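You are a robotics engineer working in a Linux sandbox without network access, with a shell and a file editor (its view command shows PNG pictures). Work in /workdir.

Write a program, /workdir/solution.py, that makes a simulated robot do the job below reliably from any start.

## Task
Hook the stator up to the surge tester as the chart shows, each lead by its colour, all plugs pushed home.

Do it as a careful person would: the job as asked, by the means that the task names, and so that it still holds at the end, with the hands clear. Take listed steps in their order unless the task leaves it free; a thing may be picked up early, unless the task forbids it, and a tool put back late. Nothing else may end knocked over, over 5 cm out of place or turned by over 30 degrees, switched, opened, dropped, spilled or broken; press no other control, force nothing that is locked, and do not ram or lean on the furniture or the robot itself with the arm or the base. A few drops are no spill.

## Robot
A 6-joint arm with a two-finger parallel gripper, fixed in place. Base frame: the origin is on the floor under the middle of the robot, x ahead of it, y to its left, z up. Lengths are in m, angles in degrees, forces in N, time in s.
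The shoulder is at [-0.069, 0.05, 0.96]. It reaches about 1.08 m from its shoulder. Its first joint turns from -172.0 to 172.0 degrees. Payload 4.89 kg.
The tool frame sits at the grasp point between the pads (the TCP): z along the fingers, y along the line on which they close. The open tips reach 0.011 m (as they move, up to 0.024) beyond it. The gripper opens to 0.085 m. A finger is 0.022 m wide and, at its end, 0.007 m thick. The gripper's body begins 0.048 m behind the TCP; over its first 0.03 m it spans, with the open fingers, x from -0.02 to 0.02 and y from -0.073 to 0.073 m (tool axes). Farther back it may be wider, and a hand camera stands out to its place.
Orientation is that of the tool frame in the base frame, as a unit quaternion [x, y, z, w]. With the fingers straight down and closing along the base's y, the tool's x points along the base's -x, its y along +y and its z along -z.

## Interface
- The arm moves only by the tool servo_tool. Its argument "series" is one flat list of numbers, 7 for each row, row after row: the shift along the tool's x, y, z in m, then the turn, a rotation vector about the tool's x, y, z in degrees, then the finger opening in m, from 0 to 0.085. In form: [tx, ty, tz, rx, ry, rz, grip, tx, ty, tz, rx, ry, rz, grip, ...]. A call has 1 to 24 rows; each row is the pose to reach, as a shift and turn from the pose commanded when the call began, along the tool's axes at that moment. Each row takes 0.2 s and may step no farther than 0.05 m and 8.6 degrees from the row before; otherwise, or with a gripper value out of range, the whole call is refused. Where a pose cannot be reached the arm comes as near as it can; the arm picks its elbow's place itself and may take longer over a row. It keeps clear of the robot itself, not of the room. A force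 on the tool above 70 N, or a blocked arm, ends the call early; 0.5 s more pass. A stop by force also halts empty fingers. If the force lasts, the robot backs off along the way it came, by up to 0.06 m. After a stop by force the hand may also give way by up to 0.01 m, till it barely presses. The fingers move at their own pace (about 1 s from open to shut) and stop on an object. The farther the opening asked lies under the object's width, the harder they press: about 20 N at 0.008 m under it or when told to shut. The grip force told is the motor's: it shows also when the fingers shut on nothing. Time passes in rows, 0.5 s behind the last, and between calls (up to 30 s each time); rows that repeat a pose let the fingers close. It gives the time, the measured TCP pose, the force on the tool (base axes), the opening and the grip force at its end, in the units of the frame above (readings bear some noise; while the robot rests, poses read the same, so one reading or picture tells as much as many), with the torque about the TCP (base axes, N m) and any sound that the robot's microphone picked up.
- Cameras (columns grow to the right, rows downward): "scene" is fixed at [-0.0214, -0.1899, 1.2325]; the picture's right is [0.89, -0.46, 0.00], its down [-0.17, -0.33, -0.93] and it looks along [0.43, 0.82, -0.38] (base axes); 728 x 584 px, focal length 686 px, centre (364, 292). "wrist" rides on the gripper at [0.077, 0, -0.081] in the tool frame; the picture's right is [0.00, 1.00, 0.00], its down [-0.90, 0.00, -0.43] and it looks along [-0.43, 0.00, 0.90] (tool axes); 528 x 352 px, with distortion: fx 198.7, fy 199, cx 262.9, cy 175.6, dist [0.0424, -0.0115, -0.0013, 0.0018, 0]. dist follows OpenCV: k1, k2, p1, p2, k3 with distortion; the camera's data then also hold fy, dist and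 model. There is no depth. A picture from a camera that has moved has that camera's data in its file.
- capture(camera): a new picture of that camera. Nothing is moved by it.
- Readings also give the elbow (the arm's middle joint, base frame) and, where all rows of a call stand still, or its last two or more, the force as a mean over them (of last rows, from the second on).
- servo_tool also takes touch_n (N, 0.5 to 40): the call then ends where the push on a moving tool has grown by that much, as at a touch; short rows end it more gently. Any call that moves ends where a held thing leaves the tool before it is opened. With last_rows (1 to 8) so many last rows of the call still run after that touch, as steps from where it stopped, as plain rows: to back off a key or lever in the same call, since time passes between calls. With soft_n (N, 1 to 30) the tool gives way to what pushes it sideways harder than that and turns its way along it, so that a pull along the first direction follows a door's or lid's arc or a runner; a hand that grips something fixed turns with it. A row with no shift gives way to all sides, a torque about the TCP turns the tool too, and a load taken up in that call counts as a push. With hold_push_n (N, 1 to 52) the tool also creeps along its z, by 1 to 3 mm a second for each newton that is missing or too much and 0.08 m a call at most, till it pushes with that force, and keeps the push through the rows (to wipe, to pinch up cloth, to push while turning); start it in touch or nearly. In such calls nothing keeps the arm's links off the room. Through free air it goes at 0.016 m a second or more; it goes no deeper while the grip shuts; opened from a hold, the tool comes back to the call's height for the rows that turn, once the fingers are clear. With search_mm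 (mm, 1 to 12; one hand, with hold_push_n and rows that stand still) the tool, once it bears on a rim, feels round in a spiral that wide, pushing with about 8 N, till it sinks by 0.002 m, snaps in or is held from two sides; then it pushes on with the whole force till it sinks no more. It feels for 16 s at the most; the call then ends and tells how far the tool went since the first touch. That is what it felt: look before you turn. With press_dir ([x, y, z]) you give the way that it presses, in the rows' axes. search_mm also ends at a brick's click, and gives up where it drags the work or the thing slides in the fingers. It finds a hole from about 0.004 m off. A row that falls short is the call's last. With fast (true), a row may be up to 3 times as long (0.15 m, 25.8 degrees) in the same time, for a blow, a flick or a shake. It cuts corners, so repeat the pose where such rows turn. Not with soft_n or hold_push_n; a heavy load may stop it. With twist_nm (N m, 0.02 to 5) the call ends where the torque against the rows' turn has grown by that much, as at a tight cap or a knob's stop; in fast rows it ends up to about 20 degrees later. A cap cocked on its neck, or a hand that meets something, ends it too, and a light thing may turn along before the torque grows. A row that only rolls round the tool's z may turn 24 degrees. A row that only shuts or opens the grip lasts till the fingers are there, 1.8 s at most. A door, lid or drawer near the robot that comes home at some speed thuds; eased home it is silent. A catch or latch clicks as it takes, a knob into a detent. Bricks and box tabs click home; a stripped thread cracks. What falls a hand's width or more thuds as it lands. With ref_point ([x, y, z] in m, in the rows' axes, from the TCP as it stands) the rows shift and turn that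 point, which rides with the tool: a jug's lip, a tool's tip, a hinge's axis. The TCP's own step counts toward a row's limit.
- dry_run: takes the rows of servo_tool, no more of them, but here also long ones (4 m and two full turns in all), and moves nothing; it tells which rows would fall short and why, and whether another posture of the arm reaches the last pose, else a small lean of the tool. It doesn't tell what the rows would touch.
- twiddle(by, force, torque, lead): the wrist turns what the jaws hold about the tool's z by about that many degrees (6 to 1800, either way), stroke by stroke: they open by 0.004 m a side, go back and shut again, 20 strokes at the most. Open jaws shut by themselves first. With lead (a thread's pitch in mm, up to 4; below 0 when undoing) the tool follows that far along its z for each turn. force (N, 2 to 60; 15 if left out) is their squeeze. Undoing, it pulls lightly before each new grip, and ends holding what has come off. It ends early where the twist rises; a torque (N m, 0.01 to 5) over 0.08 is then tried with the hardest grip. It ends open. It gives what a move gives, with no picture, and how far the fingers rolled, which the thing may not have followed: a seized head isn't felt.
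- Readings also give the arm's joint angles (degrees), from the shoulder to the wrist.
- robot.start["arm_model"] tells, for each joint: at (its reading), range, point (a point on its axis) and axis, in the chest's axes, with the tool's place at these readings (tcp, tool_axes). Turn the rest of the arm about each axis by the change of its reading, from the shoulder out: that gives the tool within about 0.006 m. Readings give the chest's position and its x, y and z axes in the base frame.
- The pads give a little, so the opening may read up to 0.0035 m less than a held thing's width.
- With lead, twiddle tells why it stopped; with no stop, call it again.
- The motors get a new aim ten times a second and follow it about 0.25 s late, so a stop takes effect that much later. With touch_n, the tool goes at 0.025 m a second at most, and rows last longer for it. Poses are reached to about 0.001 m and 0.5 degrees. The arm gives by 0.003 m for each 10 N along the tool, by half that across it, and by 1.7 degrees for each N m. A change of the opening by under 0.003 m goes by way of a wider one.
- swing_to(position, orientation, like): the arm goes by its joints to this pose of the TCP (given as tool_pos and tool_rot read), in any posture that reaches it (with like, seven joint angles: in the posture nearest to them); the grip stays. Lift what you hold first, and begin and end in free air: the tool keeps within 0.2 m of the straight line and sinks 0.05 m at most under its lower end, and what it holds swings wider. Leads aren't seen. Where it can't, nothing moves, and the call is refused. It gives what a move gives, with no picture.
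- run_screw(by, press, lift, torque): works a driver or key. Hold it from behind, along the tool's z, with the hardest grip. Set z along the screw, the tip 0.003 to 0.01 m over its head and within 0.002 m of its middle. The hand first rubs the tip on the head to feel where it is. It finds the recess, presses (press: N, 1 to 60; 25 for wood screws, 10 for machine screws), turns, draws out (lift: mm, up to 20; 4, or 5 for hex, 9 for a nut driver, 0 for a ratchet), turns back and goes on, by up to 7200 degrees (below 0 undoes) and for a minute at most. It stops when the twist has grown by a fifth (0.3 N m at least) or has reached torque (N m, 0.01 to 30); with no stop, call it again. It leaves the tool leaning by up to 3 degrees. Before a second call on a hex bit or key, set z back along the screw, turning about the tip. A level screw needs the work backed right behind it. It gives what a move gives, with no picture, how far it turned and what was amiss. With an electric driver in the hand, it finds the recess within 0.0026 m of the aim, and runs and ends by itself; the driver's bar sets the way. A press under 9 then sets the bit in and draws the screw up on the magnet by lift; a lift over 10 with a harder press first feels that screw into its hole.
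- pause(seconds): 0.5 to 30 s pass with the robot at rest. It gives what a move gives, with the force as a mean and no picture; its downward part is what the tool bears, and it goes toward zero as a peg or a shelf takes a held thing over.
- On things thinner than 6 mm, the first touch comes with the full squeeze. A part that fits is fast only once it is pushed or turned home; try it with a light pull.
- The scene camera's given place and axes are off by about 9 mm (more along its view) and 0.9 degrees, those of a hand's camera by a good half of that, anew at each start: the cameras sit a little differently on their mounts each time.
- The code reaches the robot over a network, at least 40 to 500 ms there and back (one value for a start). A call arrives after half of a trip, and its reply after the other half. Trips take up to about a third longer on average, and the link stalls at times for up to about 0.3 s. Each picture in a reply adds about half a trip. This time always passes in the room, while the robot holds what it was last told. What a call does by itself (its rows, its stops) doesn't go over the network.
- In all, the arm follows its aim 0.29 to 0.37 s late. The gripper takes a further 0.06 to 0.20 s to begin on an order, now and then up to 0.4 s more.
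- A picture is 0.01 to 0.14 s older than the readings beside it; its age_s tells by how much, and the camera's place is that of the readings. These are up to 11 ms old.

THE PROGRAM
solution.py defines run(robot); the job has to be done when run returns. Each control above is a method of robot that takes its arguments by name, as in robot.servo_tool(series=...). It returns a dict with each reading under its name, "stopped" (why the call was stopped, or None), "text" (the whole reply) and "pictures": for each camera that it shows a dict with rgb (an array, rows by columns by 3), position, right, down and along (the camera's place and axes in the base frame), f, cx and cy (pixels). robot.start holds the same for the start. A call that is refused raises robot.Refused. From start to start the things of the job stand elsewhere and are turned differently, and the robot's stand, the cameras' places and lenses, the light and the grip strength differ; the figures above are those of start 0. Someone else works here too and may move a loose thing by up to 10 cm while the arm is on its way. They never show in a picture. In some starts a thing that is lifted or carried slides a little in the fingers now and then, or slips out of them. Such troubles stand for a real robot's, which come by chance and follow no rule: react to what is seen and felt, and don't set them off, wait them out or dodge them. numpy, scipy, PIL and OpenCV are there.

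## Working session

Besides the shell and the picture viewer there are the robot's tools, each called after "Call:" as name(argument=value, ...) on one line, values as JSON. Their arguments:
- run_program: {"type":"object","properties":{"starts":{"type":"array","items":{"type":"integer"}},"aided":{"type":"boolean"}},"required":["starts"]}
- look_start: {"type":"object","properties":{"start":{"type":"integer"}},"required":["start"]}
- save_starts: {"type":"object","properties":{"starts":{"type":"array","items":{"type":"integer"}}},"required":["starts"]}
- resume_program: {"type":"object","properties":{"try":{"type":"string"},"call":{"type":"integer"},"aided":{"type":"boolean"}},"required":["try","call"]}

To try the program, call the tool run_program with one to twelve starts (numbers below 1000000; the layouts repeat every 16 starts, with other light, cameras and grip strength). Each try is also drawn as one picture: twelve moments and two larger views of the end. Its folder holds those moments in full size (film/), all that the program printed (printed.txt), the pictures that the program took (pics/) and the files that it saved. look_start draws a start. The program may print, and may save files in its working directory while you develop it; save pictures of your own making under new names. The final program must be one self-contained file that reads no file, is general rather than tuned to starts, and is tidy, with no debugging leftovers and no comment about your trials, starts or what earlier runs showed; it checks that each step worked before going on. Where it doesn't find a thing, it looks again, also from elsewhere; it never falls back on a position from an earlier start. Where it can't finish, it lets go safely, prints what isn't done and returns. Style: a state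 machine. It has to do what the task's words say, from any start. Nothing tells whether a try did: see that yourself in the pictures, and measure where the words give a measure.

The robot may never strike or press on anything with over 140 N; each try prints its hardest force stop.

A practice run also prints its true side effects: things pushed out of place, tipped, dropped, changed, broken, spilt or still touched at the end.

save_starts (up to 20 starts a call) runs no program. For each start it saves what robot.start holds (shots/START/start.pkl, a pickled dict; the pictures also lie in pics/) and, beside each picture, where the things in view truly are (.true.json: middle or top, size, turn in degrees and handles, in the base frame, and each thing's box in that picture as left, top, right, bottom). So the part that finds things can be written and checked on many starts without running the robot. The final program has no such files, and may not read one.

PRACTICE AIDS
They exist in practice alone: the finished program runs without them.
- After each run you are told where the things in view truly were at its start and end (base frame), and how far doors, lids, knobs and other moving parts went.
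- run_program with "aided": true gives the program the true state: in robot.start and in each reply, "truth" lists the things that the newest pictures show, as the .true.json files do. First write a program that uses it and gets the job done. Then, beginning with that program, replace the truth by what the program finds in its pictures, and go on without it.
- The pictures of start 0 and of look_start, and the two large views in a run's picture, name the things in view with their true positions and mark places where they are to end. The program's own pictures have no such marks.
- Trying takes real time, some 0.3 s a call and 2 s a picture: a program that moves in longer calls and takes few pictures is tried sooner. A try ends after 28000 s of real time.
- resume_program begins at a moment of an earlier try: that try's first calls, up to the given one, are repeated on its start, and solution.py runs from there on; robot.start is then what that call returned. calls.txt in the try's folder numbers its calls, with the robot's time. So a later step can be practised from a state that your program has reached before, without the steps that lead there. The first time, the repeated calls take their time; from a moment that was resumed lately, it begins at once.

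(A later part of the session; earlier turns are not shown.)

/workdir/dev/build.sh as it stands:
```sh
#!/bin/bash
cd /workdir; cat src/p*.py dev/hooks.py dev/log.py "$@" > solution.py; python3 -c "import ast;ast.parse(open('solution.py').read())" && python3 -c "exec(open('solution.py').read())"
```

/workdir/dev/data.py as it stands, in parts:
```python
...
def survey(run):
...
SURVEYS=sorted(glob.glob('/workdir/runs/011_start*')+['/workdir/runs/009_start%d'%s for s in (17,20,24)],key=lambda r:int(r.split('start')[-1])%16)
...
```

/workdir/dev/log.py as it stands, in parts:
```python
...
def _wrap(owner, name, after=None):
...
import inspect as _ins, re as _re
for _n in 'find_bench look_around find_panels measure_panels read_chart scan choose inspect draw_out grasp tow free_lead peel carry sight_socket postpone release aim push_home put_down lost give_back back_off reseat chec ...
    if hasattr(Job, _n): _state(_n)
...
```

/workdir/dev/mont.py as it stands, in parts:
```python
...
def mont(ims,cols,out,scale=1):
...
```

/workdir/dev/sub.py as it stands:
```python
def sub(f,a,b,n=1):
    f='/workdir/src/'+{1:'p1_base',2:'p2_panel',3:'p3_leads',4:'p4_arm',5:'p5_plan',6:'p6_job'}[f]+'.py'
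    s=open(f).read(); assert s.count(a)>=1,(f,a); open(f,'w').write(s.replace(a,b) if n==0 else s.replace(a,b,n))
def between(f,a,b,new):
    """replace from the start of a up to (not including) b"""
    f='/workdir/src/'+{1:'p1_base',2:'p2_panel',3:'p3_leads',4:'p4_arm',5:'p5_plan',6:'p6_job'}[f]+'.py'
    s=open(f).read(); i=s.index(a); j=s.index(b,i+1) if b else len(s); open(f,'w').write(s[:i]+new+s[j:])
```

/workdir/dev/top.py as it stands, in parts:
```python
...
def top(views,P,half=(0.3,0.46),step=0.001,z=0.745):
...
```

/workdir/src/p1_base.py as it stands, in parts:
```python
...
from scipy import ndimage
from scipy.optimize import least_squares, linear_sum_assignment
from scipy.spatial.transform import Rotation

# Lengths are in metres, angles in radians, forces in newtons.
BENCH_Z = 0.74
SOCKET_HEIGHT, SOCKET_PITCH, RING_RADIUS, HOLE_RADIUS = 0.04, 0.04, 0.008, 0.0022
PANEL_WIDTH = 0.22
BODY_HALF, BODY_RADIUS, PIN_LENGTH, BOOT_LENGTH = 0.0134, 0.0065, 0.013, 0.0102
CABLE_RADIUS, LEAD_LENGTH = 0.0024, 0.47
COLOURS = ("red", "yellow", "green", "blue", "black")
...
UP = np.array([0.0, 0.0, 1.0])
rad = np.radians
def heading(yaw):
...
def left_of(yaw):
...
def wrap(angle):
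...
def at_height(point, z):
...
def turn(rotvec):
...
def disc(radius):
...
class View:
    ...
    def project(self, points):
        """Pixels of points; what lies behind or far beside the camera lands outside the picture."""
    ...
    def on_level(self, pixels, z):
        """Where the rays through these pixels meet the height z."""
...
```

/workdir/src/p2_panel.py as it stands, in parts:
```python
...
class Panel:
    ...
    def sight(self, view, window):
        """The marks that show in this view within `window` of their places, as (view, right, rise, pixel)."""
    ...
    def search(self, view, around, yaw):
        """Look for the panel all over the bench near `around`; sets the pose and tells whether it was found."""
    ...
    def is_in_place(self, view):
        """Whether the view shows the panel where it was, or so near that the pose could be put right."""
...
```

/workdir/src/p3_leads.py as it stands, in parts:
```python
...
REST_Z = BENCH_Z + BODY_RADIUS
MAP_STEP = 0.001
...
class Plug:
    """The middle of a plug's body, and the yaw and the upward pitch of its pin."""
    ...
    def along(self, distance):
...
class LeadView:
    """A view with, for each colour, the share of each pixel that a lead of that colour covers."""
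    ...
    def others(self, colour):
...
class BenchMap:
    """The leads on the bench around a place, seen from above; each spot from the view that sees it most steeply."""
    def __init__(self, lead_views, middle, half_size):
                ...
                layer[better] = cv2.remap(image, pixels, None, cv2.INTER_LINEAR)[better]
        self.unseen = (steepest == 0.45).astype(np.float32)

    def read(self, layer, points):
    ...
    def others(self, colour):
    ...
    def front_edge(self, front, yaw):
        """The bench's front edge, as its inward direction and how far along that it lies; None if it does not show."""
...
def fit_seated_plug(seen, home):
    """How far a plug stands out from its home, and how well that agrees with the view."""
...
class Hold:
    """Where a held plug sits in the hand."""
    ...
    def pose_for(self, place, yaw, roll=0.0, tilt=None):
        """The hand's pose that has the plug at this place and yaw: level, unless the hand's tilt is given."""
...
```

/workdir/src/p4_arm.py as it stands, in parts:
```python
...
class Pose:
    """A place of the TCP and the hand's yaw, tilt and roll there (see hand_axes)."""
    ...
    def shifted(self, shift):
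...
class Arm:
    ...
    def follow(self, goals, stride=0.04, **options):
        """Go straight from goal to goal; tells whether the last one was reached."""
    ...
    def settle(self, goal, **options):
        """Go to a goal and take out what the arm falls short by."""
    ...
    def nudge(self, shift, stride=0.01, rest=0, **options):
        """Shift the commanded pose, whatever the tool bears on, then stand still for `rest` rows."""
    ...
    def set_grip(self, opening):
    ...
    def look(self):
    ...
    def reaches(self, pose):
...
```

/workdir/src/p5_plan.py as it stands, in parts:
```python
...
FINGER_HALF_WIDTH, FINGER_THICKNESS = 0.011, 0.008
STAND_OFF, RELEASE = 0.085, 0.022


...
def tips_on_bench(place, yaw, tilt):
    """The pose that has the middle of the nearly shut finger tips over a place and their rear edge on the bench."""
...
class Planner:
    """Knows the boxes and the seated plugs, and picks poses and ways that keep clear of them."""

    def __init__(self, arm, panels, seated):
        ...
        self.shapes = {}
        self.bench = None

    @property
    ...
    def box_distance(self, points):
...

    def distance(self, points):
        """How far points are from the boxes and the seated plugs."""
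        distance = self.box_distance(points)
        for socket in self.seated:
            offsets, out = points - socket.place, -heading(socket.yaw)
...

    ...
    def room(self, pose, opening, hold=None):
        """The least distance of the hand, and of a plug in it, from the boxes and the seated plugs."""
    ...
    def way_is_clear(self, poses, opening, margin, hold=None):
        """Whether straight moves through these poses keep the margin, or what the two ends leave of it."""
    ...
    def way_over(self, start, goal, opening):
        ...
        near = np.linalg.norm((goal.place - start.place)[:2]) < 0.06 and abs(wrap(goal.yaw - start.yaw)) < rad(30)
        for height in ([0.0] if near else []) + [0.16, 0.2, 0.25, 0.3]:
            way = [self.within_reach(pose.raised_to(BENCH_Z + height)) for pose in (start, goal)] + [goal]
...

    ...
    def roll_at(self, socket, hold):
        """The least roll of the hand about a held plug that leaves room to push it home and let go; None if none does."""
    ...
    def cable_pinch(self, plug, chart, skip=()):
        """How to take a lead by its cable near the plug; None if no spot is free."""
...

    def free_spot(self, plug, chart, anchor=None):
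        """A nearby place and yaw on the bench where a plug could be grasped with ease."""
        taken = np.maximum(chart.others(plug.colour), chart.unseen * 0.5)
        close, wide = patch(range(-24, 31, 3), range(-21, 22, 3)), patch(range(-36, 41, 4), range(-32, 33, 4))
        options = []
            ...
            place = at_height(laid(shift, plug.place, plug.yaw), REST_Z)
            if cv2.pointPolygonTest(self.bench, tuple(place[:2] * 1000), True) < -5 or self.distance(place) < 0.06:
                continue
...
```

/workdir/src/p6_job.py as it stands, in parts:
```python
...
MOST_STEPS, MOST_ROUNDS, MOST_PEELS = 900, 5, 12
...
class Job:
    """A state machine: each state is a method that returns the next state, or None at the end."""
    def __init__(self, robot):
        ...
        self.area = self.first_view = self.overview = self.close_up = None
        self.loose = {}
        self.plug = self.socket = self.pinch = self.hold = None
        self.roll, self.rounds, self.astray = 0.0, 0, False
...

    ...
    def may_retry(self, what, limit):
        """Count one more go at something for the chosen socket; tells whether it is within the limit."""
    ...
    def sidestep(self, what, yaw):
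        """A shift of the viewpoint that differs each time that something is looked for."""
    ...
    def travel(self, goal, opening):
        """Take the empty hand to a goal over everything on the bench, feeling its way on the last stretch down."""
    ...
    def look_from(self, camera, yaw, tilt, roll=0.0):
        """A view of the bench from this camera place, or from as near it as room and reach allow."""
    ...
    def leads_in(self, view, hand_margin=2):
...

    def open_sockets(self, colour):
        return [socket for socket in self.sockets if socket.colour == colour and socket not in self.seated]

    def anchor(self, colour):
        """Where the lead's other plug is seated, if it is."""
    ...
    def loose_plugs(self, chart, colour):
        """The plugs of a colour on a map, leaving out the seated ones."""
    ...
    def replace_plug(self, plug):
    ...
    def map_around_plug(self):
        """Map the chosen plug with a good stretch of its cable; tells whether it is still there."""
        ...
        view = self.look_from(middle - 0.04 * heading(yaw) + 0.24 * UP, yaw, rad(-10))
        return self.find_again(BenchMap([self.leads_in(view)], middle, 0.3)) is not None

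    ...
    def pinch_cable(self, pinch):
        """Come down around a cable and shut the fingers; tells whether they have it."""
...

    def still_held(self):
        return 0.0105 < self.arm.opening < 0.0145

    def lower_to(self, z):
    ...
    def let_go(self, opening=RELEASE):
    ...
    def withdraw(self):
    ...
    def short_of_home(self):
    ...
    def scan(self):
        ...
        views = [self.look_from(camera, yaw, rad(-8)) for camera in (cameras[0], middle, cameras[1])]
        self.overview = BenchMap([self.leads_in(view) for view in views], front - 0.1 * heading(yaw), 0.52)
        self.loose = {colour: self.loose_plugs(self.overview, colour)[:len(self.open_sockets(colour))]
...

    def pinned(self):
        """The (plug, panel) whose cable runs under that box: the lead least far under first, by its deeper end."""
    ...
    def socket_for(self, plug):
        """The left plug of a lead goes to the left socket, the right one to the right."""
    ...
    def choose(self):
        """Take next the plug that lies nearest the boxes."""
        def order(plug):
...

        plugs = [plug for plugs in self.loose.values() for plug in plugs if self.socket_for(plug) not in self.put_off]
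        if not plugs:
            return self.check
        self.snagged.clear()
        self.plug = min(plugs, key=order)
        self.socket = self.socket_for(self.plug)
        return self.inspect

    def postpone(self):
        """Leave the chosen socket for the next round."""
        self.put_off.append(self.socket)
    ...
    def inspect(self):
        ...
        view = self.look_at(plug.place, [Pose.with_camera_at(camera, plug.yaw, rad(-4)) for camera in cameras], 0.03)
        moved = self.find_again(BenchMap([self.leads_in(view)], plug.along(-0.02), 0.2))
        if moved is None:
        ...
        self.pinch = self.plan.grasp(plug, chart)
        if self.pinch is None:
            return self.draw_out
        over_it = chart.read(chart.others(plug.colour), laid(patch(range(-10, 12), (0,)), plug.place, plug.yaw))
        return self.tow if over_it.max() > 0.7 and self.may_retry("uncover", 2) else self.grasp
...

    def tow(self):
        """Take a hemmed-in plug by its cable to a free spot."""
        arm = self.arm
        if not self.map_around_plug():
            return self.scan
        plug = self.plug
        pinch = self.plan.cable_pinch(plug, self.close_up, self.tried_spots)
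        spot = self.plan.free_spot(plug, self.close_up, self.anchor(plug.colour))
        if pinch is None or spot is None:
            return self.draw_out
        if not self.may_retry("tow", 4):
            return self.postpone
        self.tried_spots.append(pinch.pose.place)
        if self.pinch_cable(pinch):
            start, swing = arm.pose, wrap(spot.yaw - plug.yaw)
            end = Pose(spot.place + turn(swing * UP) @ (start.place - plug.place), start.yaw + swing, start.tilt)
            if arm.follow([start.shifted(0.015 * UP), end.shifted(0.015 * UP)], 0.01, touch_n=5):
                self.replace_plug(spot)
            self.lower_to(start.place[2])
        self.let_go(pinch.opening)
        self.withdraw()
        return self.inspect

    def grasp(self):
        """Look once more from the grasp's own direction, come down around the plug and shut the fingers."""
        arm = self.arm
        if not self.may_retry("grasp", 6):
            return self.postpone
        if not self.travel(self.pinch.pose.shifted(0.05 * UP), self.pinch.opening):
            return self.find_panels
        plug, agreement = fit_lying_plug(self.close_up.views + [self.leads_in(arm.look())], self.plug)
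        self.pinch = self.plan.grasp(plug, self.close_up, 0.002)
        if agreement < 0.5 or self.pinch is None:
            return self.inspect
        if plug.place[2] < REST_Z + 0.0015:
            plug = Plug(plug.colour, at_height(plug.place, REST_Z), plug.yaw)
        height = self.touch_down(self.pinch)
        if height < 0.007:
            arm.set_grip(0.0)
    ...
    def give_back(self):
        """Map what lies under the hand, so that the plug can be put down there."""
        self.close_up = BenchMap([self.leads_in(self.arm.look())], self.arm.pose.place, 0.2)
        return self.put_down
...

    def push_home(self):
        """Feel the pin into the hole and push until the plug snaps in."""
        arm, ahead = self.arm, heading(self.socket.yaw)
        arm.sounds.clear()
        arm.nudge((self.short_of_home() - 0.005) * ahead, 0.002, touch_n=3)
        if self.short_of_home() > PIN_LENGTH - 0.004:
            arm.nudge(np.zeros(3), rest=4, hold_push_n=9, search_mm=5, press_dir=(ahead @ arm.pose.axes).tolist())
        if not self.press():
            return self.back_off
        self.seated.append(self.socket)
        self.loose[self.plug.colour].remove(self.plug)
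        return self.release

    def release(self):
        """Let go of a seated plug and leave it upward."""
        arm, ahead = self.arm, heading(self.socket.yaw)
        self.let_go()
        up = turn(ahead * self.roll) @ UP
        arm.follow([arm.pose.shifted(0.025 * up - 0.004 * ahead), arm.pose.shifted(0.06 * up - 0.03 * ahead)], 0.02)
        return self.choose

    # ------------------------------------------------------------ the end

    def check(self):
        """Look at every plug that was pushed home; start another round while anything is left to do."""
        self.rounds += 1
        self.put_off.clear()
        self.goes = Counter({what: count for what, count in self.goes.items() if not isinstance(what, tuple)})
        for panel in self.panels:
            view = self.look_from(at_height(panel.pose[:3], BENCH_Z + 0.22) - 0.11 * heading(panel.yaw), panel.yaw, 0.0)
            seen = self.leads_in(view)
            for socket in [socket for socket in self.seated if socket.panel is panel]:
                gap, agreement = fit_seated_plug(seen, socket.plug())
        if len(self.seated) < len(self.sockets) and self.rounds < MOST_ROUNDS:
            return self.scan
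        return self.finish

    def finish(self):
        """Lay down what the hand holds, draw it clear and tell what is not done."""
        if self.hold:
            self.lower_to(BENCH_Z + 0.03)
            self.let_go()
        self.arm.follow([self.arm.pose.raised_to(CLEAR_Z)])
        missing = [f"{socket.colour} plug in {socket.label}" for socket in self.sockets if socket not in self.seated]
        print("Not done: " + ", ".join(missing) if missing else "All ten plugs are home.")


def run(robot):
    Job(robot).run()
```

View /workdir/tmp/m.png

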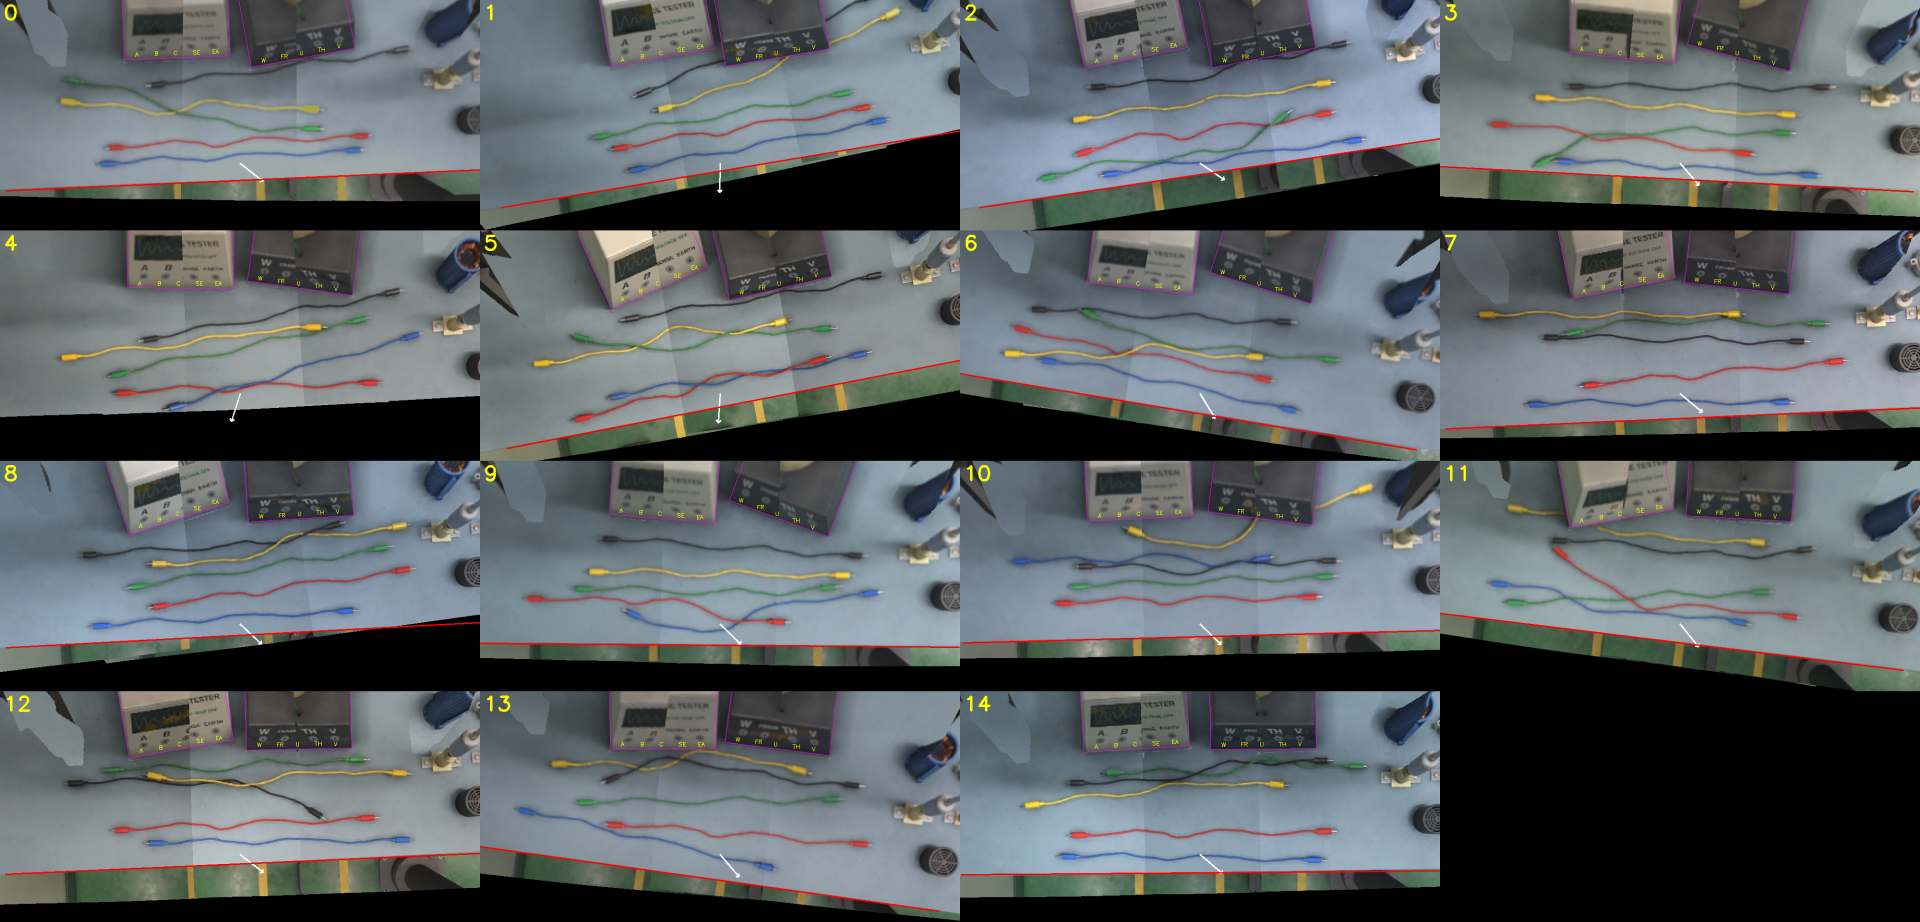

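```bash
cd /workdir; dev/py - <<'E'
from sub import *
# map: edge mask and clutter
sub(3,'''        self.unseen = (steepest == 0.45).astype(np.float32)
''','''        self.grid, self.unseen = grid, (steepest == 0.45).astype(np.float32)

    def cut_off(self, beyond):
        """Forget the cells that are not on the bench."""
        self.unseen[beyond] = 1.0
        for layer in (self.bare, *self.cover.values()):
            layer[beyond] = 0.0

    def clutter(self, plugs):
        """Points under the things on the bench that are too bulky to be leads."""
        other = ((self.bare < 0.5) & (self.unseen < 0.5)).astype(np.uint8)
        for plug in plugs:
            cells = np.round((np.vstack([plug.along(BODY_HALF), plug.cable]) - self.corner)[:, 1::-1] / MAP_STEP)
            cv2.polylines(other, [cells.astype(np.int32)], False, 0, 18)
        return self.grid[::4, ::4][cv2.morphologyEx(other, cv2.MORPH_OPEN, disc(11))[::4, ::4] > 0][:, :2]
''')
sub(1,'from scipy.optimize import least_squares, linear_sum_assignment\n','from scipy.optimize import least_squares\nfrom scipy.spatial import KDTree\n')
sub(5,'STAND_OFF, RELEASE = 0.085, 0.022','STAND_OFF, RELEASE = 0.085, 0.022\nCLUTTER_TOP = BENCH_Z + 0.14')
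sub(5,'"""Knows the boxes and the seated plugs, and picks','"""Knows the boxes, the seated plugs and the clutter, and picks')
sub(5,'        self.bench = None\n','        self.edge = self.clutter = None\n')
sub(5,'''    def distance(self, points):
        """How far points are from the boxes and the seated plugs."""
        distance = self.box_distance(points)
''','''    def edge_distance(self, points):
        """How far points lie within the bench's front edge."""
        inward, offset = self.edge or (heading(self.yaw), self.front @ heading(self.yaw) - 0.4)
        return points @ inward - offset

    def distance(self, points):
        """How far points are from the boxes, the seated plugs and the clutter."""
        distance = self.box_distance(points)
        if self.clutter:
            beside = self.clutter.query(points[..., :2], distance_upper_bound=0.08)[0]
            distance = np.minimum(distance, np.hypot(beside, np.maximum(points[..., 2] - CLUTTER_TOP, 0.0)))
''')
sub(5,'from the boxes and the seated plugs."""\n        points','from what stands on the bench."""\n        points')
sub(5,'[0.16, 0.2, 0.25, 0.3]','[0.16, 0.19, 0.25, 0.3]')
sub(5,'''        taken = np.maximum(chart.others(plug.colour), chart.unseen * 0.5)
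''','''        taken = np.max([chart.others(plug.colour), chart.unseen * 0.5, (1 - chart.bare) * 0.4], 0)
''')
sub(5,'''if cv2.pointPolygonTest(self.bench, tuple(place[:2] * 1000), True) < -5 or self.distance(place) < 0.06:''','''if self.edge_distance(place) < 0.05 or self.distance(place) < 0.06:''')
# job
sub(6,'''    def open_sockets(self, colour):''','''    def map_of(self, views, middle, half_size):
        chart = BenchMap([self.leads_in(view) for view in views], middle, half_size)
        chart.cut_off(self.plan.edge_distance(chart.grid) < 0)
        return chart

    def open_sockets(self, colour):''')
sub(6,'BenchMap([self.leads_in(view)], middle, 0.3)','self.map_of([view], middle, 0.3)')
sub(6,'BenchMap([self.leads_in(view)], plug.along(-0.02), 0.2)','self.map_of([view], plug.along(-0.02), 0.2)')
sub(6,'BenchMap([self.leads_in(self.arm.look())], self.arm.pose.place, 0.2)','self.map_of([self.arm.look()], self.arm.pose.place, 0.2)')
between(6,'        self.overview = BenchMap(','    def pinned','''        self.overview = chart = self.map_of(views, front - 0.1 * heading(yaw), 0.52)
        if self.plan.edge is None:
            self.plan.edge = chart.front_edge(front, yaw)
            chart.cut_off(self.plan.edge_distance(chart.grid) < 0)
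        self.loose = {colour: self.loose_plugs(chart, colour)[:len(self.open_sockets(colour))] for colour in COLOURS}
        clutter = chart.clutter([plug for plugs in self.loose.values() for plug in plugs])
        self.plan.clutter = KDTree(clutter) if len(clutter) else None
        if self.pinned() and self.goes["peel"] < MOST_PEELS:
            return self.free_lead
        for socket in self.seated if self.rounds else ():
            if self.open_sockets(socket.colour) and not self.loose[socket.colour]:
                self.socket = socket
                if self.may_retry("fetch", 3):
                    return self.fetch
        return self.choose

''')
sub(6,'''        """Take next the plug that lies nearest the boxes."""''','''        """Take next the plug that lies nearest the boxes, unless that would swing its fellow off the bench."""''')
sub(6,'''        self.plug = min(plugs, key=order)
''','''        self.plug = min(plugs, key=order)
        outer = min((plug for plug in plugs if plug.colour == self.plug.colour),
                    key=lambda plug: self.plan.edge_distance(plug.place))
        if self.plan.edge_distance(outer.place) < 0.045:
            self.plug = outer
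''')
sub(6,'''        if self.pinch is None:
            return self.draw_out
''','''        if self.pinch is None:
            return self.draw_out if self.plan.box_distance(plug.place) < 0.1 else self.tow
''')
sub(6,'''    def still_held(self):''','''    def shift_cable(self, pinch, end):
        """Pinch a cable and lay it down where the hand's pose is `end`; tells whether it got there."""
        arm, arrived = self.arm, False
        self.tried_spots.append(pinch.pose.place)
        if self.pinch_cable(pinch):
            arrived = arm.follow([pinch.pose.shifted(0.016 * UP), end.shifted(0.016 * UP)], 0.01, touch_n=5)
            self.lower_to(pinch.pose.place[2] + 0.001)
        self.let_go(pinch.opening)
        self.withdraw()
        return arrived

    def still_held(self):''')
between(6,'    def tow(self):','    def grasp(self):','''    def tow(self):
        """Take a hemmed-in plug by its cable to a free spot."""
        if not self.map_around_plug():
            return self.scan
        plug = self.plug
        pinch = self.plan.cable_pinch(plug, self.close_up, self.tried_spots)
        spot = self.plan.free_spot(plug, self.close_up, self.anchor(plug.colour))
        if pinch is None or spot is None:
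            return self.draw_out
        if not self.may_retry("tow", 4):
            return self.postpone
        start, swing = pinch.pose, wrap(spot.yaw - plug.yaw)
        place = spot.place + turn(swing * UP) @ (start.place - plug.place)
        end = Pose(at_height(place, start.place[2]), start.yaw + swing, start.tilt)
        if not self.plan.way_is_clear([start, end], pinch.opening, 0.005):
            return self.draw_out
        if self.shift_cable(pinch, end):
            self.replace_plug(spot)
        return self.inspect

    def fetch(self):
        """Follow the cable from a seated plug and pull in its other end, which is hidden or hangs over the edge."""
        socket, inward = self.socket, heading(self.plan.yaw)
        middle = at_height(socket.place, BENCH_Z) - 0.17 * inward
        view = self.look_from(middle + 0.3 * UP + 0.5 * self.sidestep("fetch", self.plan.yaw), self.plan.yaw, rad(-8))
        chart = self.map_of([view], middle, 0.4)
        seated = Plug(socket.colour, view.on_level(view.project(socket.plug().place), REST_Z)[0], socket.yaw)
        cable = chart.cable(seated, LEAD_LENGTH)[::-1]
        if len(cable) > 30:
            end = Plug(socket.colour, cable[0], 0.0)
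            end.cable = cable[:-20]
            pinch = self.plan.cable_pinch(end, chart, self.tried_spots)
            goal = pinch and self.plan.pull_in(pinch, cable[0])
            if goal:
                self.shift_cable(pinch, goal)
        return self.scan

''')
sub(5,'''    def free_spot(self''','''    def pull_in(self, pinch, hidden):
        """Where to take a pinched cable so that it comes far away from a place and stays on the open bench."""
        goals = [pinch.pose.shifted(length * heading(self.yaw + rad(angle)))
                 for length in (0.06, 0.1, 0.14) for angle in range(-80, 81, 20)]
        goals.sort(key=lambda goal: -np.linalg.norm(goal.place - hidden) - 0.5 * self.edge_distance(goal.place))
        return next((goal for goal in goals if self.room(goal, pinch.opening) > 0.02 and self.arm.reaches(goal)
                     and self.way_is_clear([pinch.pose, goal], pinch.opening, 0.01)), None)

    def free_spot(self''')
between(6,'    def push_home(self):','    def release','''    def push_home(self):
        """Feel the pin into the hole and push until the plug snaps in."""
        arm, ahead = self.arm, heading(self.socket.yaw)
        arm.sounds.clear()
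        arm.nudge((self.short_of_home() - 0.005) * ahead, 0.002, touch_n=3)
        if self.short_of_home() > PIN_LENGTH - 0.004:
            arm.nudge(np.zeros(3), rest=4, hold_push_n=9, search_mm=5, press_dir=(ahead @ arm.pose.axes).tolist())
        if not self.press():
            return self.back_off
        self.seated.append(self.socket)
        self.loose[self.plug.colour].remove(self.plug)
        return self.release

    def reseat(self):
        """Take hold of a plug that stands proud of its socket and push it on."""
        arm = self.arm
        self.socket, gap = socket, gap = self.proud.popitem()
        lying = Plug(socket.colour, (0.0, 0.0, REST_Z), 0.0)
        hold = Hold(lying, tips_on_bench(lying.along(-0.0015), 0.0, rad(20)))
        self.seated.remove(socket)
        self.roll = self.plan.roll_at(socket, hold)
        self.seated.append(socket)
        if self.roll is None:
            return self.choose
        pose = hold.pose_for(socket.plug(gap).place, socket.yaw, self.roll)
        way_in = self.way_out(pose)[::-1]
        if not self.travel(way_in[0], RELEASE):
            return self.choose
        if arm.follow(way_in[1:], 0.02, touch_n=4) and arm.settle(pose, touch_n=3):
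            arm.set_grip(0.0)
            self.hold = hold
            arm.sounds.clear()
            if self.still_held():
                self.press()
        return self.release

    def way_out(self, pose):
        """The poses by which the open hand leaves a seated plug."""
        ahead = heading(self.socket.yaw)
        up = turn(ahead * self.roll) @ UP
        return [pose.shifted(0.025 * up - 0.004 * ahead), pose.shifted(0.06 * up - 0.03 * ahead)]

''')
between(6,'    def release(self):','    # ------------------------------------------------------------ the end','''    def release(self):
        """Let go of a seated plug and leave it upward."""
        self.let_go()
        self.arm.follow(self.way_out(self.arm.pose), 0.02)
        return self.choose

''')
sub(6,'''        plugs = [plug for plugs in self.loose.values() for plug in plugs if self.socket_for(plug) not in self.put_off]
''','''        if self.proud:
            return self.reseat
        plugs = [plug for plugs in self.loose.values() for plug in plugs if self.socket_for(plug) not in self.put_off]
''')
sub(6,'''        self.loose = {}
''','''        self.loose, self.proud = {}, {}
''')
between(6,'    def check(self):','    def finish','''    def check(self):
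        """Look at every socket; start another round while anything is left to do."""
        self.rounds += 1
        self.put_off.clear()
        self.goes = Counter({what: count for what, count in self.goes.items() if not isinstance(what, tuple)})
        for panel in self.panels:
            camera = at_height(panel.pose[:3], BENCH_Z + 0.2) - 0.14 * heading(panel.yaw)
            view = self.look_from(camera + 0.3 * self.sidestep(panel.name, panel.yaw), panel.yaw, rad(8))
            if not panel.is_in_place(view):
                panel.search(view, self.plan.front, self.plan.yaw)
            rings = [right for _, right, rise, _ in panel.sight(view, 0.003) if not rise]
            seen = self.leads_in(view)
            for socket in self.sockets:
                if socket.panel is panel:
                    self.judge(socket, any(np.isclose(rings, (socket.index - 2) * SOCKET_PITCH)), seen)
        if self.rounds >= MOST_ROUNDS or (len(self.seated) == len(self.sockets) and not self.proud):
            return self.finish
        return self.scan if len(self.seated) < len(self.sockets) else self.reseat

    def judge(self, socket, ring_shows, seen):
        """Put the record of a socket right where a view clearly tells otherwise."""
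        gap, agreement = fit_seated_plug(seen, socket.plug())
        if socket in self.seated and ring_shows and agreement < 0.45:
            self.seated.remove(socket)
        elif socket not in self.seated and not ring_shows and agreement > 0.75:
            self.seated.append(socket)
            self.proud[socket] = max(gap, 0.0)
        elif socket in self.seated and agreement > 0.5 and gap > 0.003:
            self.proud[socket] = gap

''')
sub(6,'''for socket in self.sockets if socket not in self.seated]
        print''','''for socket in self.sockets
                   if socket not in self.seated or socket in self.proud]
        print''')
E
cat >> dev/log.py <<'E'
_wrap(Job, 'judge', lambda a, r: (a[1].label, a[2]))
_wrap(BenchMap, 'front_edge'); _wrap(BenchMap, 'clutter', lambda a, r: len(r))
_CAP = [1100]
_run0 = Job.run
def _capped(self):
    state = self.find_bench
    while state: state = state() if self.arm.__dict__.get('reply', {'time_s': 0})['time_s'] < _CAP[0] else self.finish()
Job.run = _capped
E
sed -i 's/tow free_lead peel/tow fetch free_lead peel/' dev/log.py
cat > tmp/a.py <<'E'
from data import *
from top import top
ims=[]
for run in SURVEYS:
    st=int(run.split('start')[-1]); P,V,yaw,C=survey(run)
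    pl=Planner(None,P,[]); M=BenchMap([LeadView(v,P) for v in V[-3:]],pl.front-0.1*heading(pl.yaw),0.52)
    pl.edge=M.front_edge(pl.front,pl.yaw); M.cut_off(pl.edge_distance(M.grid)<0)
    ps=[p for c in COLOURS for p in M.plugs(c)]; K=M.clutter(ps)
    im,px=top(V[-3:],P,(0.3,0.52))
    for q in px(np.column_stack([K,np.zeros(len(K))])): cv2.circle(im,tuple(map(int,q)),1,(0,0,255),-1)
    print(st%16,len(ps),len(K),round(KDTree(K).query([p.place[:2] for p in ps])[0].min(),3),end=' | ')
    cv2.putText(im,str(st%16),(8,40),0,1.4,(0,255,255),3); ims.append(im)
mont(ims,4,'tmp/m.png',0.45)
E
dev/py tmp/a.py
```

```text
0 10 821 0.061 | 1 10 1099 0.047 | 2 10 639 0.099 | 3 10 847 0.083 | 4 10 762 0.05 | 5 10 1153 0.059 | 6 10 843 0.092 | 7 13 795 0.026 | 8 10 826 0.051 | 9 10 825 0.096 | 10 10 606 0.047 | 11 10 1028 0.114 | 12 12 960 0.054 | 13 10 918 0.097 | 14 10 761 0.056 | 
```

View /workdir/tmp/m.png

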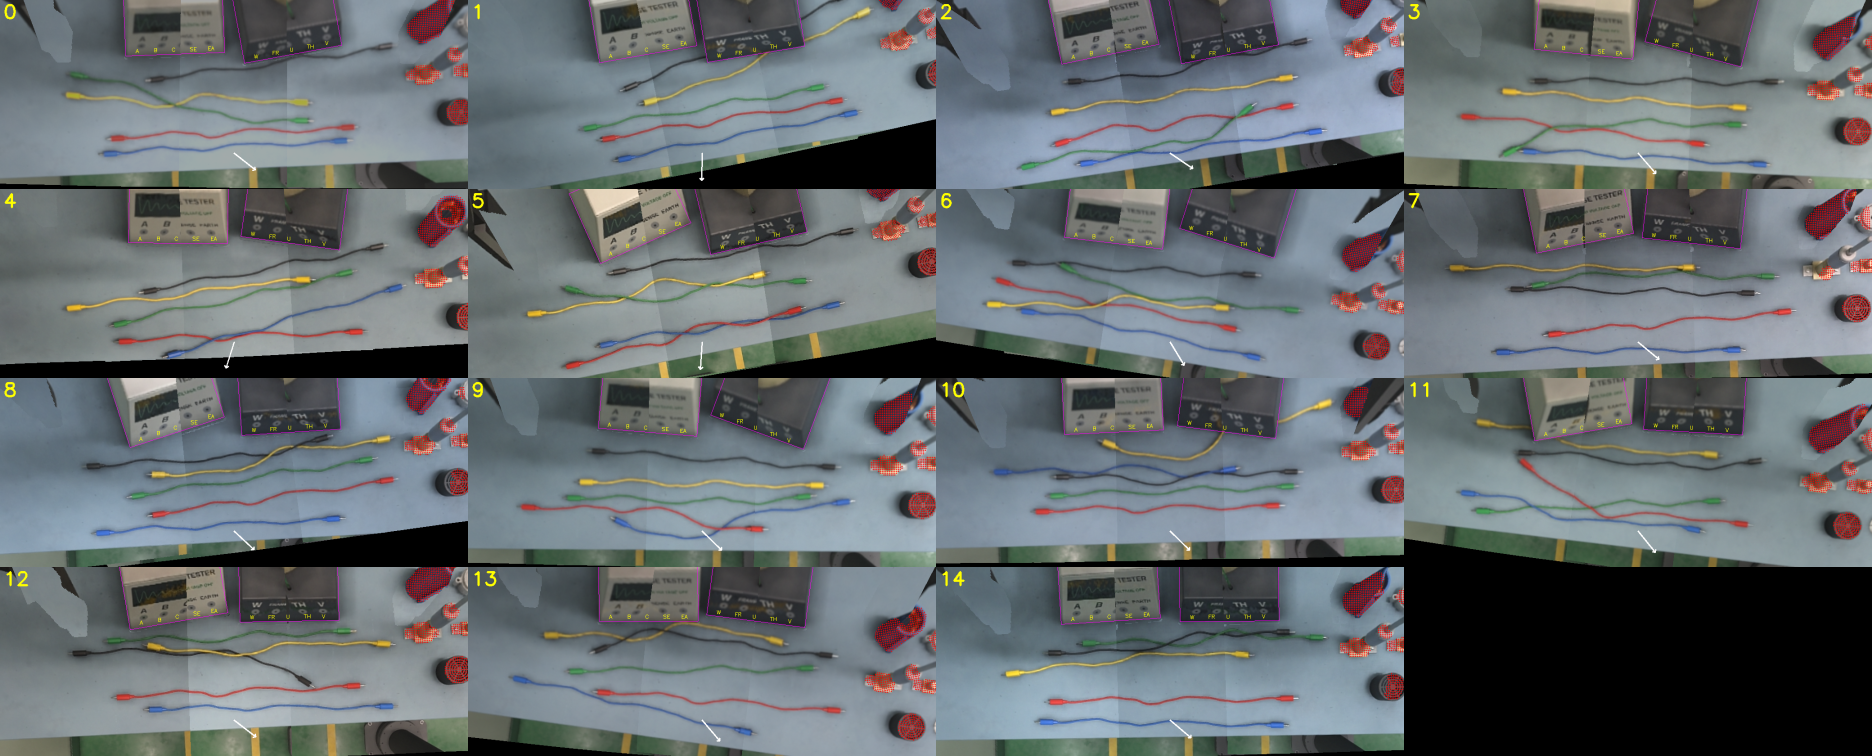

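```bash
cd /workdir; dev/py - <<'E'
from sub import *
sub(6,'''        self.plan.clutter = KDTree(clutter) if len(clutter) else None
''','''        clutter = clutter[np.abs((clutter - front) @ left_of(yaw)) > PANEL_WIDTH + 0.02]
        self.plan.clutter = KDTree(clutter[:, :2]) if len(clutter) else None
''')
sub(3,'disc(11))[::4, ::4] > 0][:, :2]','disc(11))[::4, ::4] > 0]')
E
dev/build.sh
```

```text
(no output)
```

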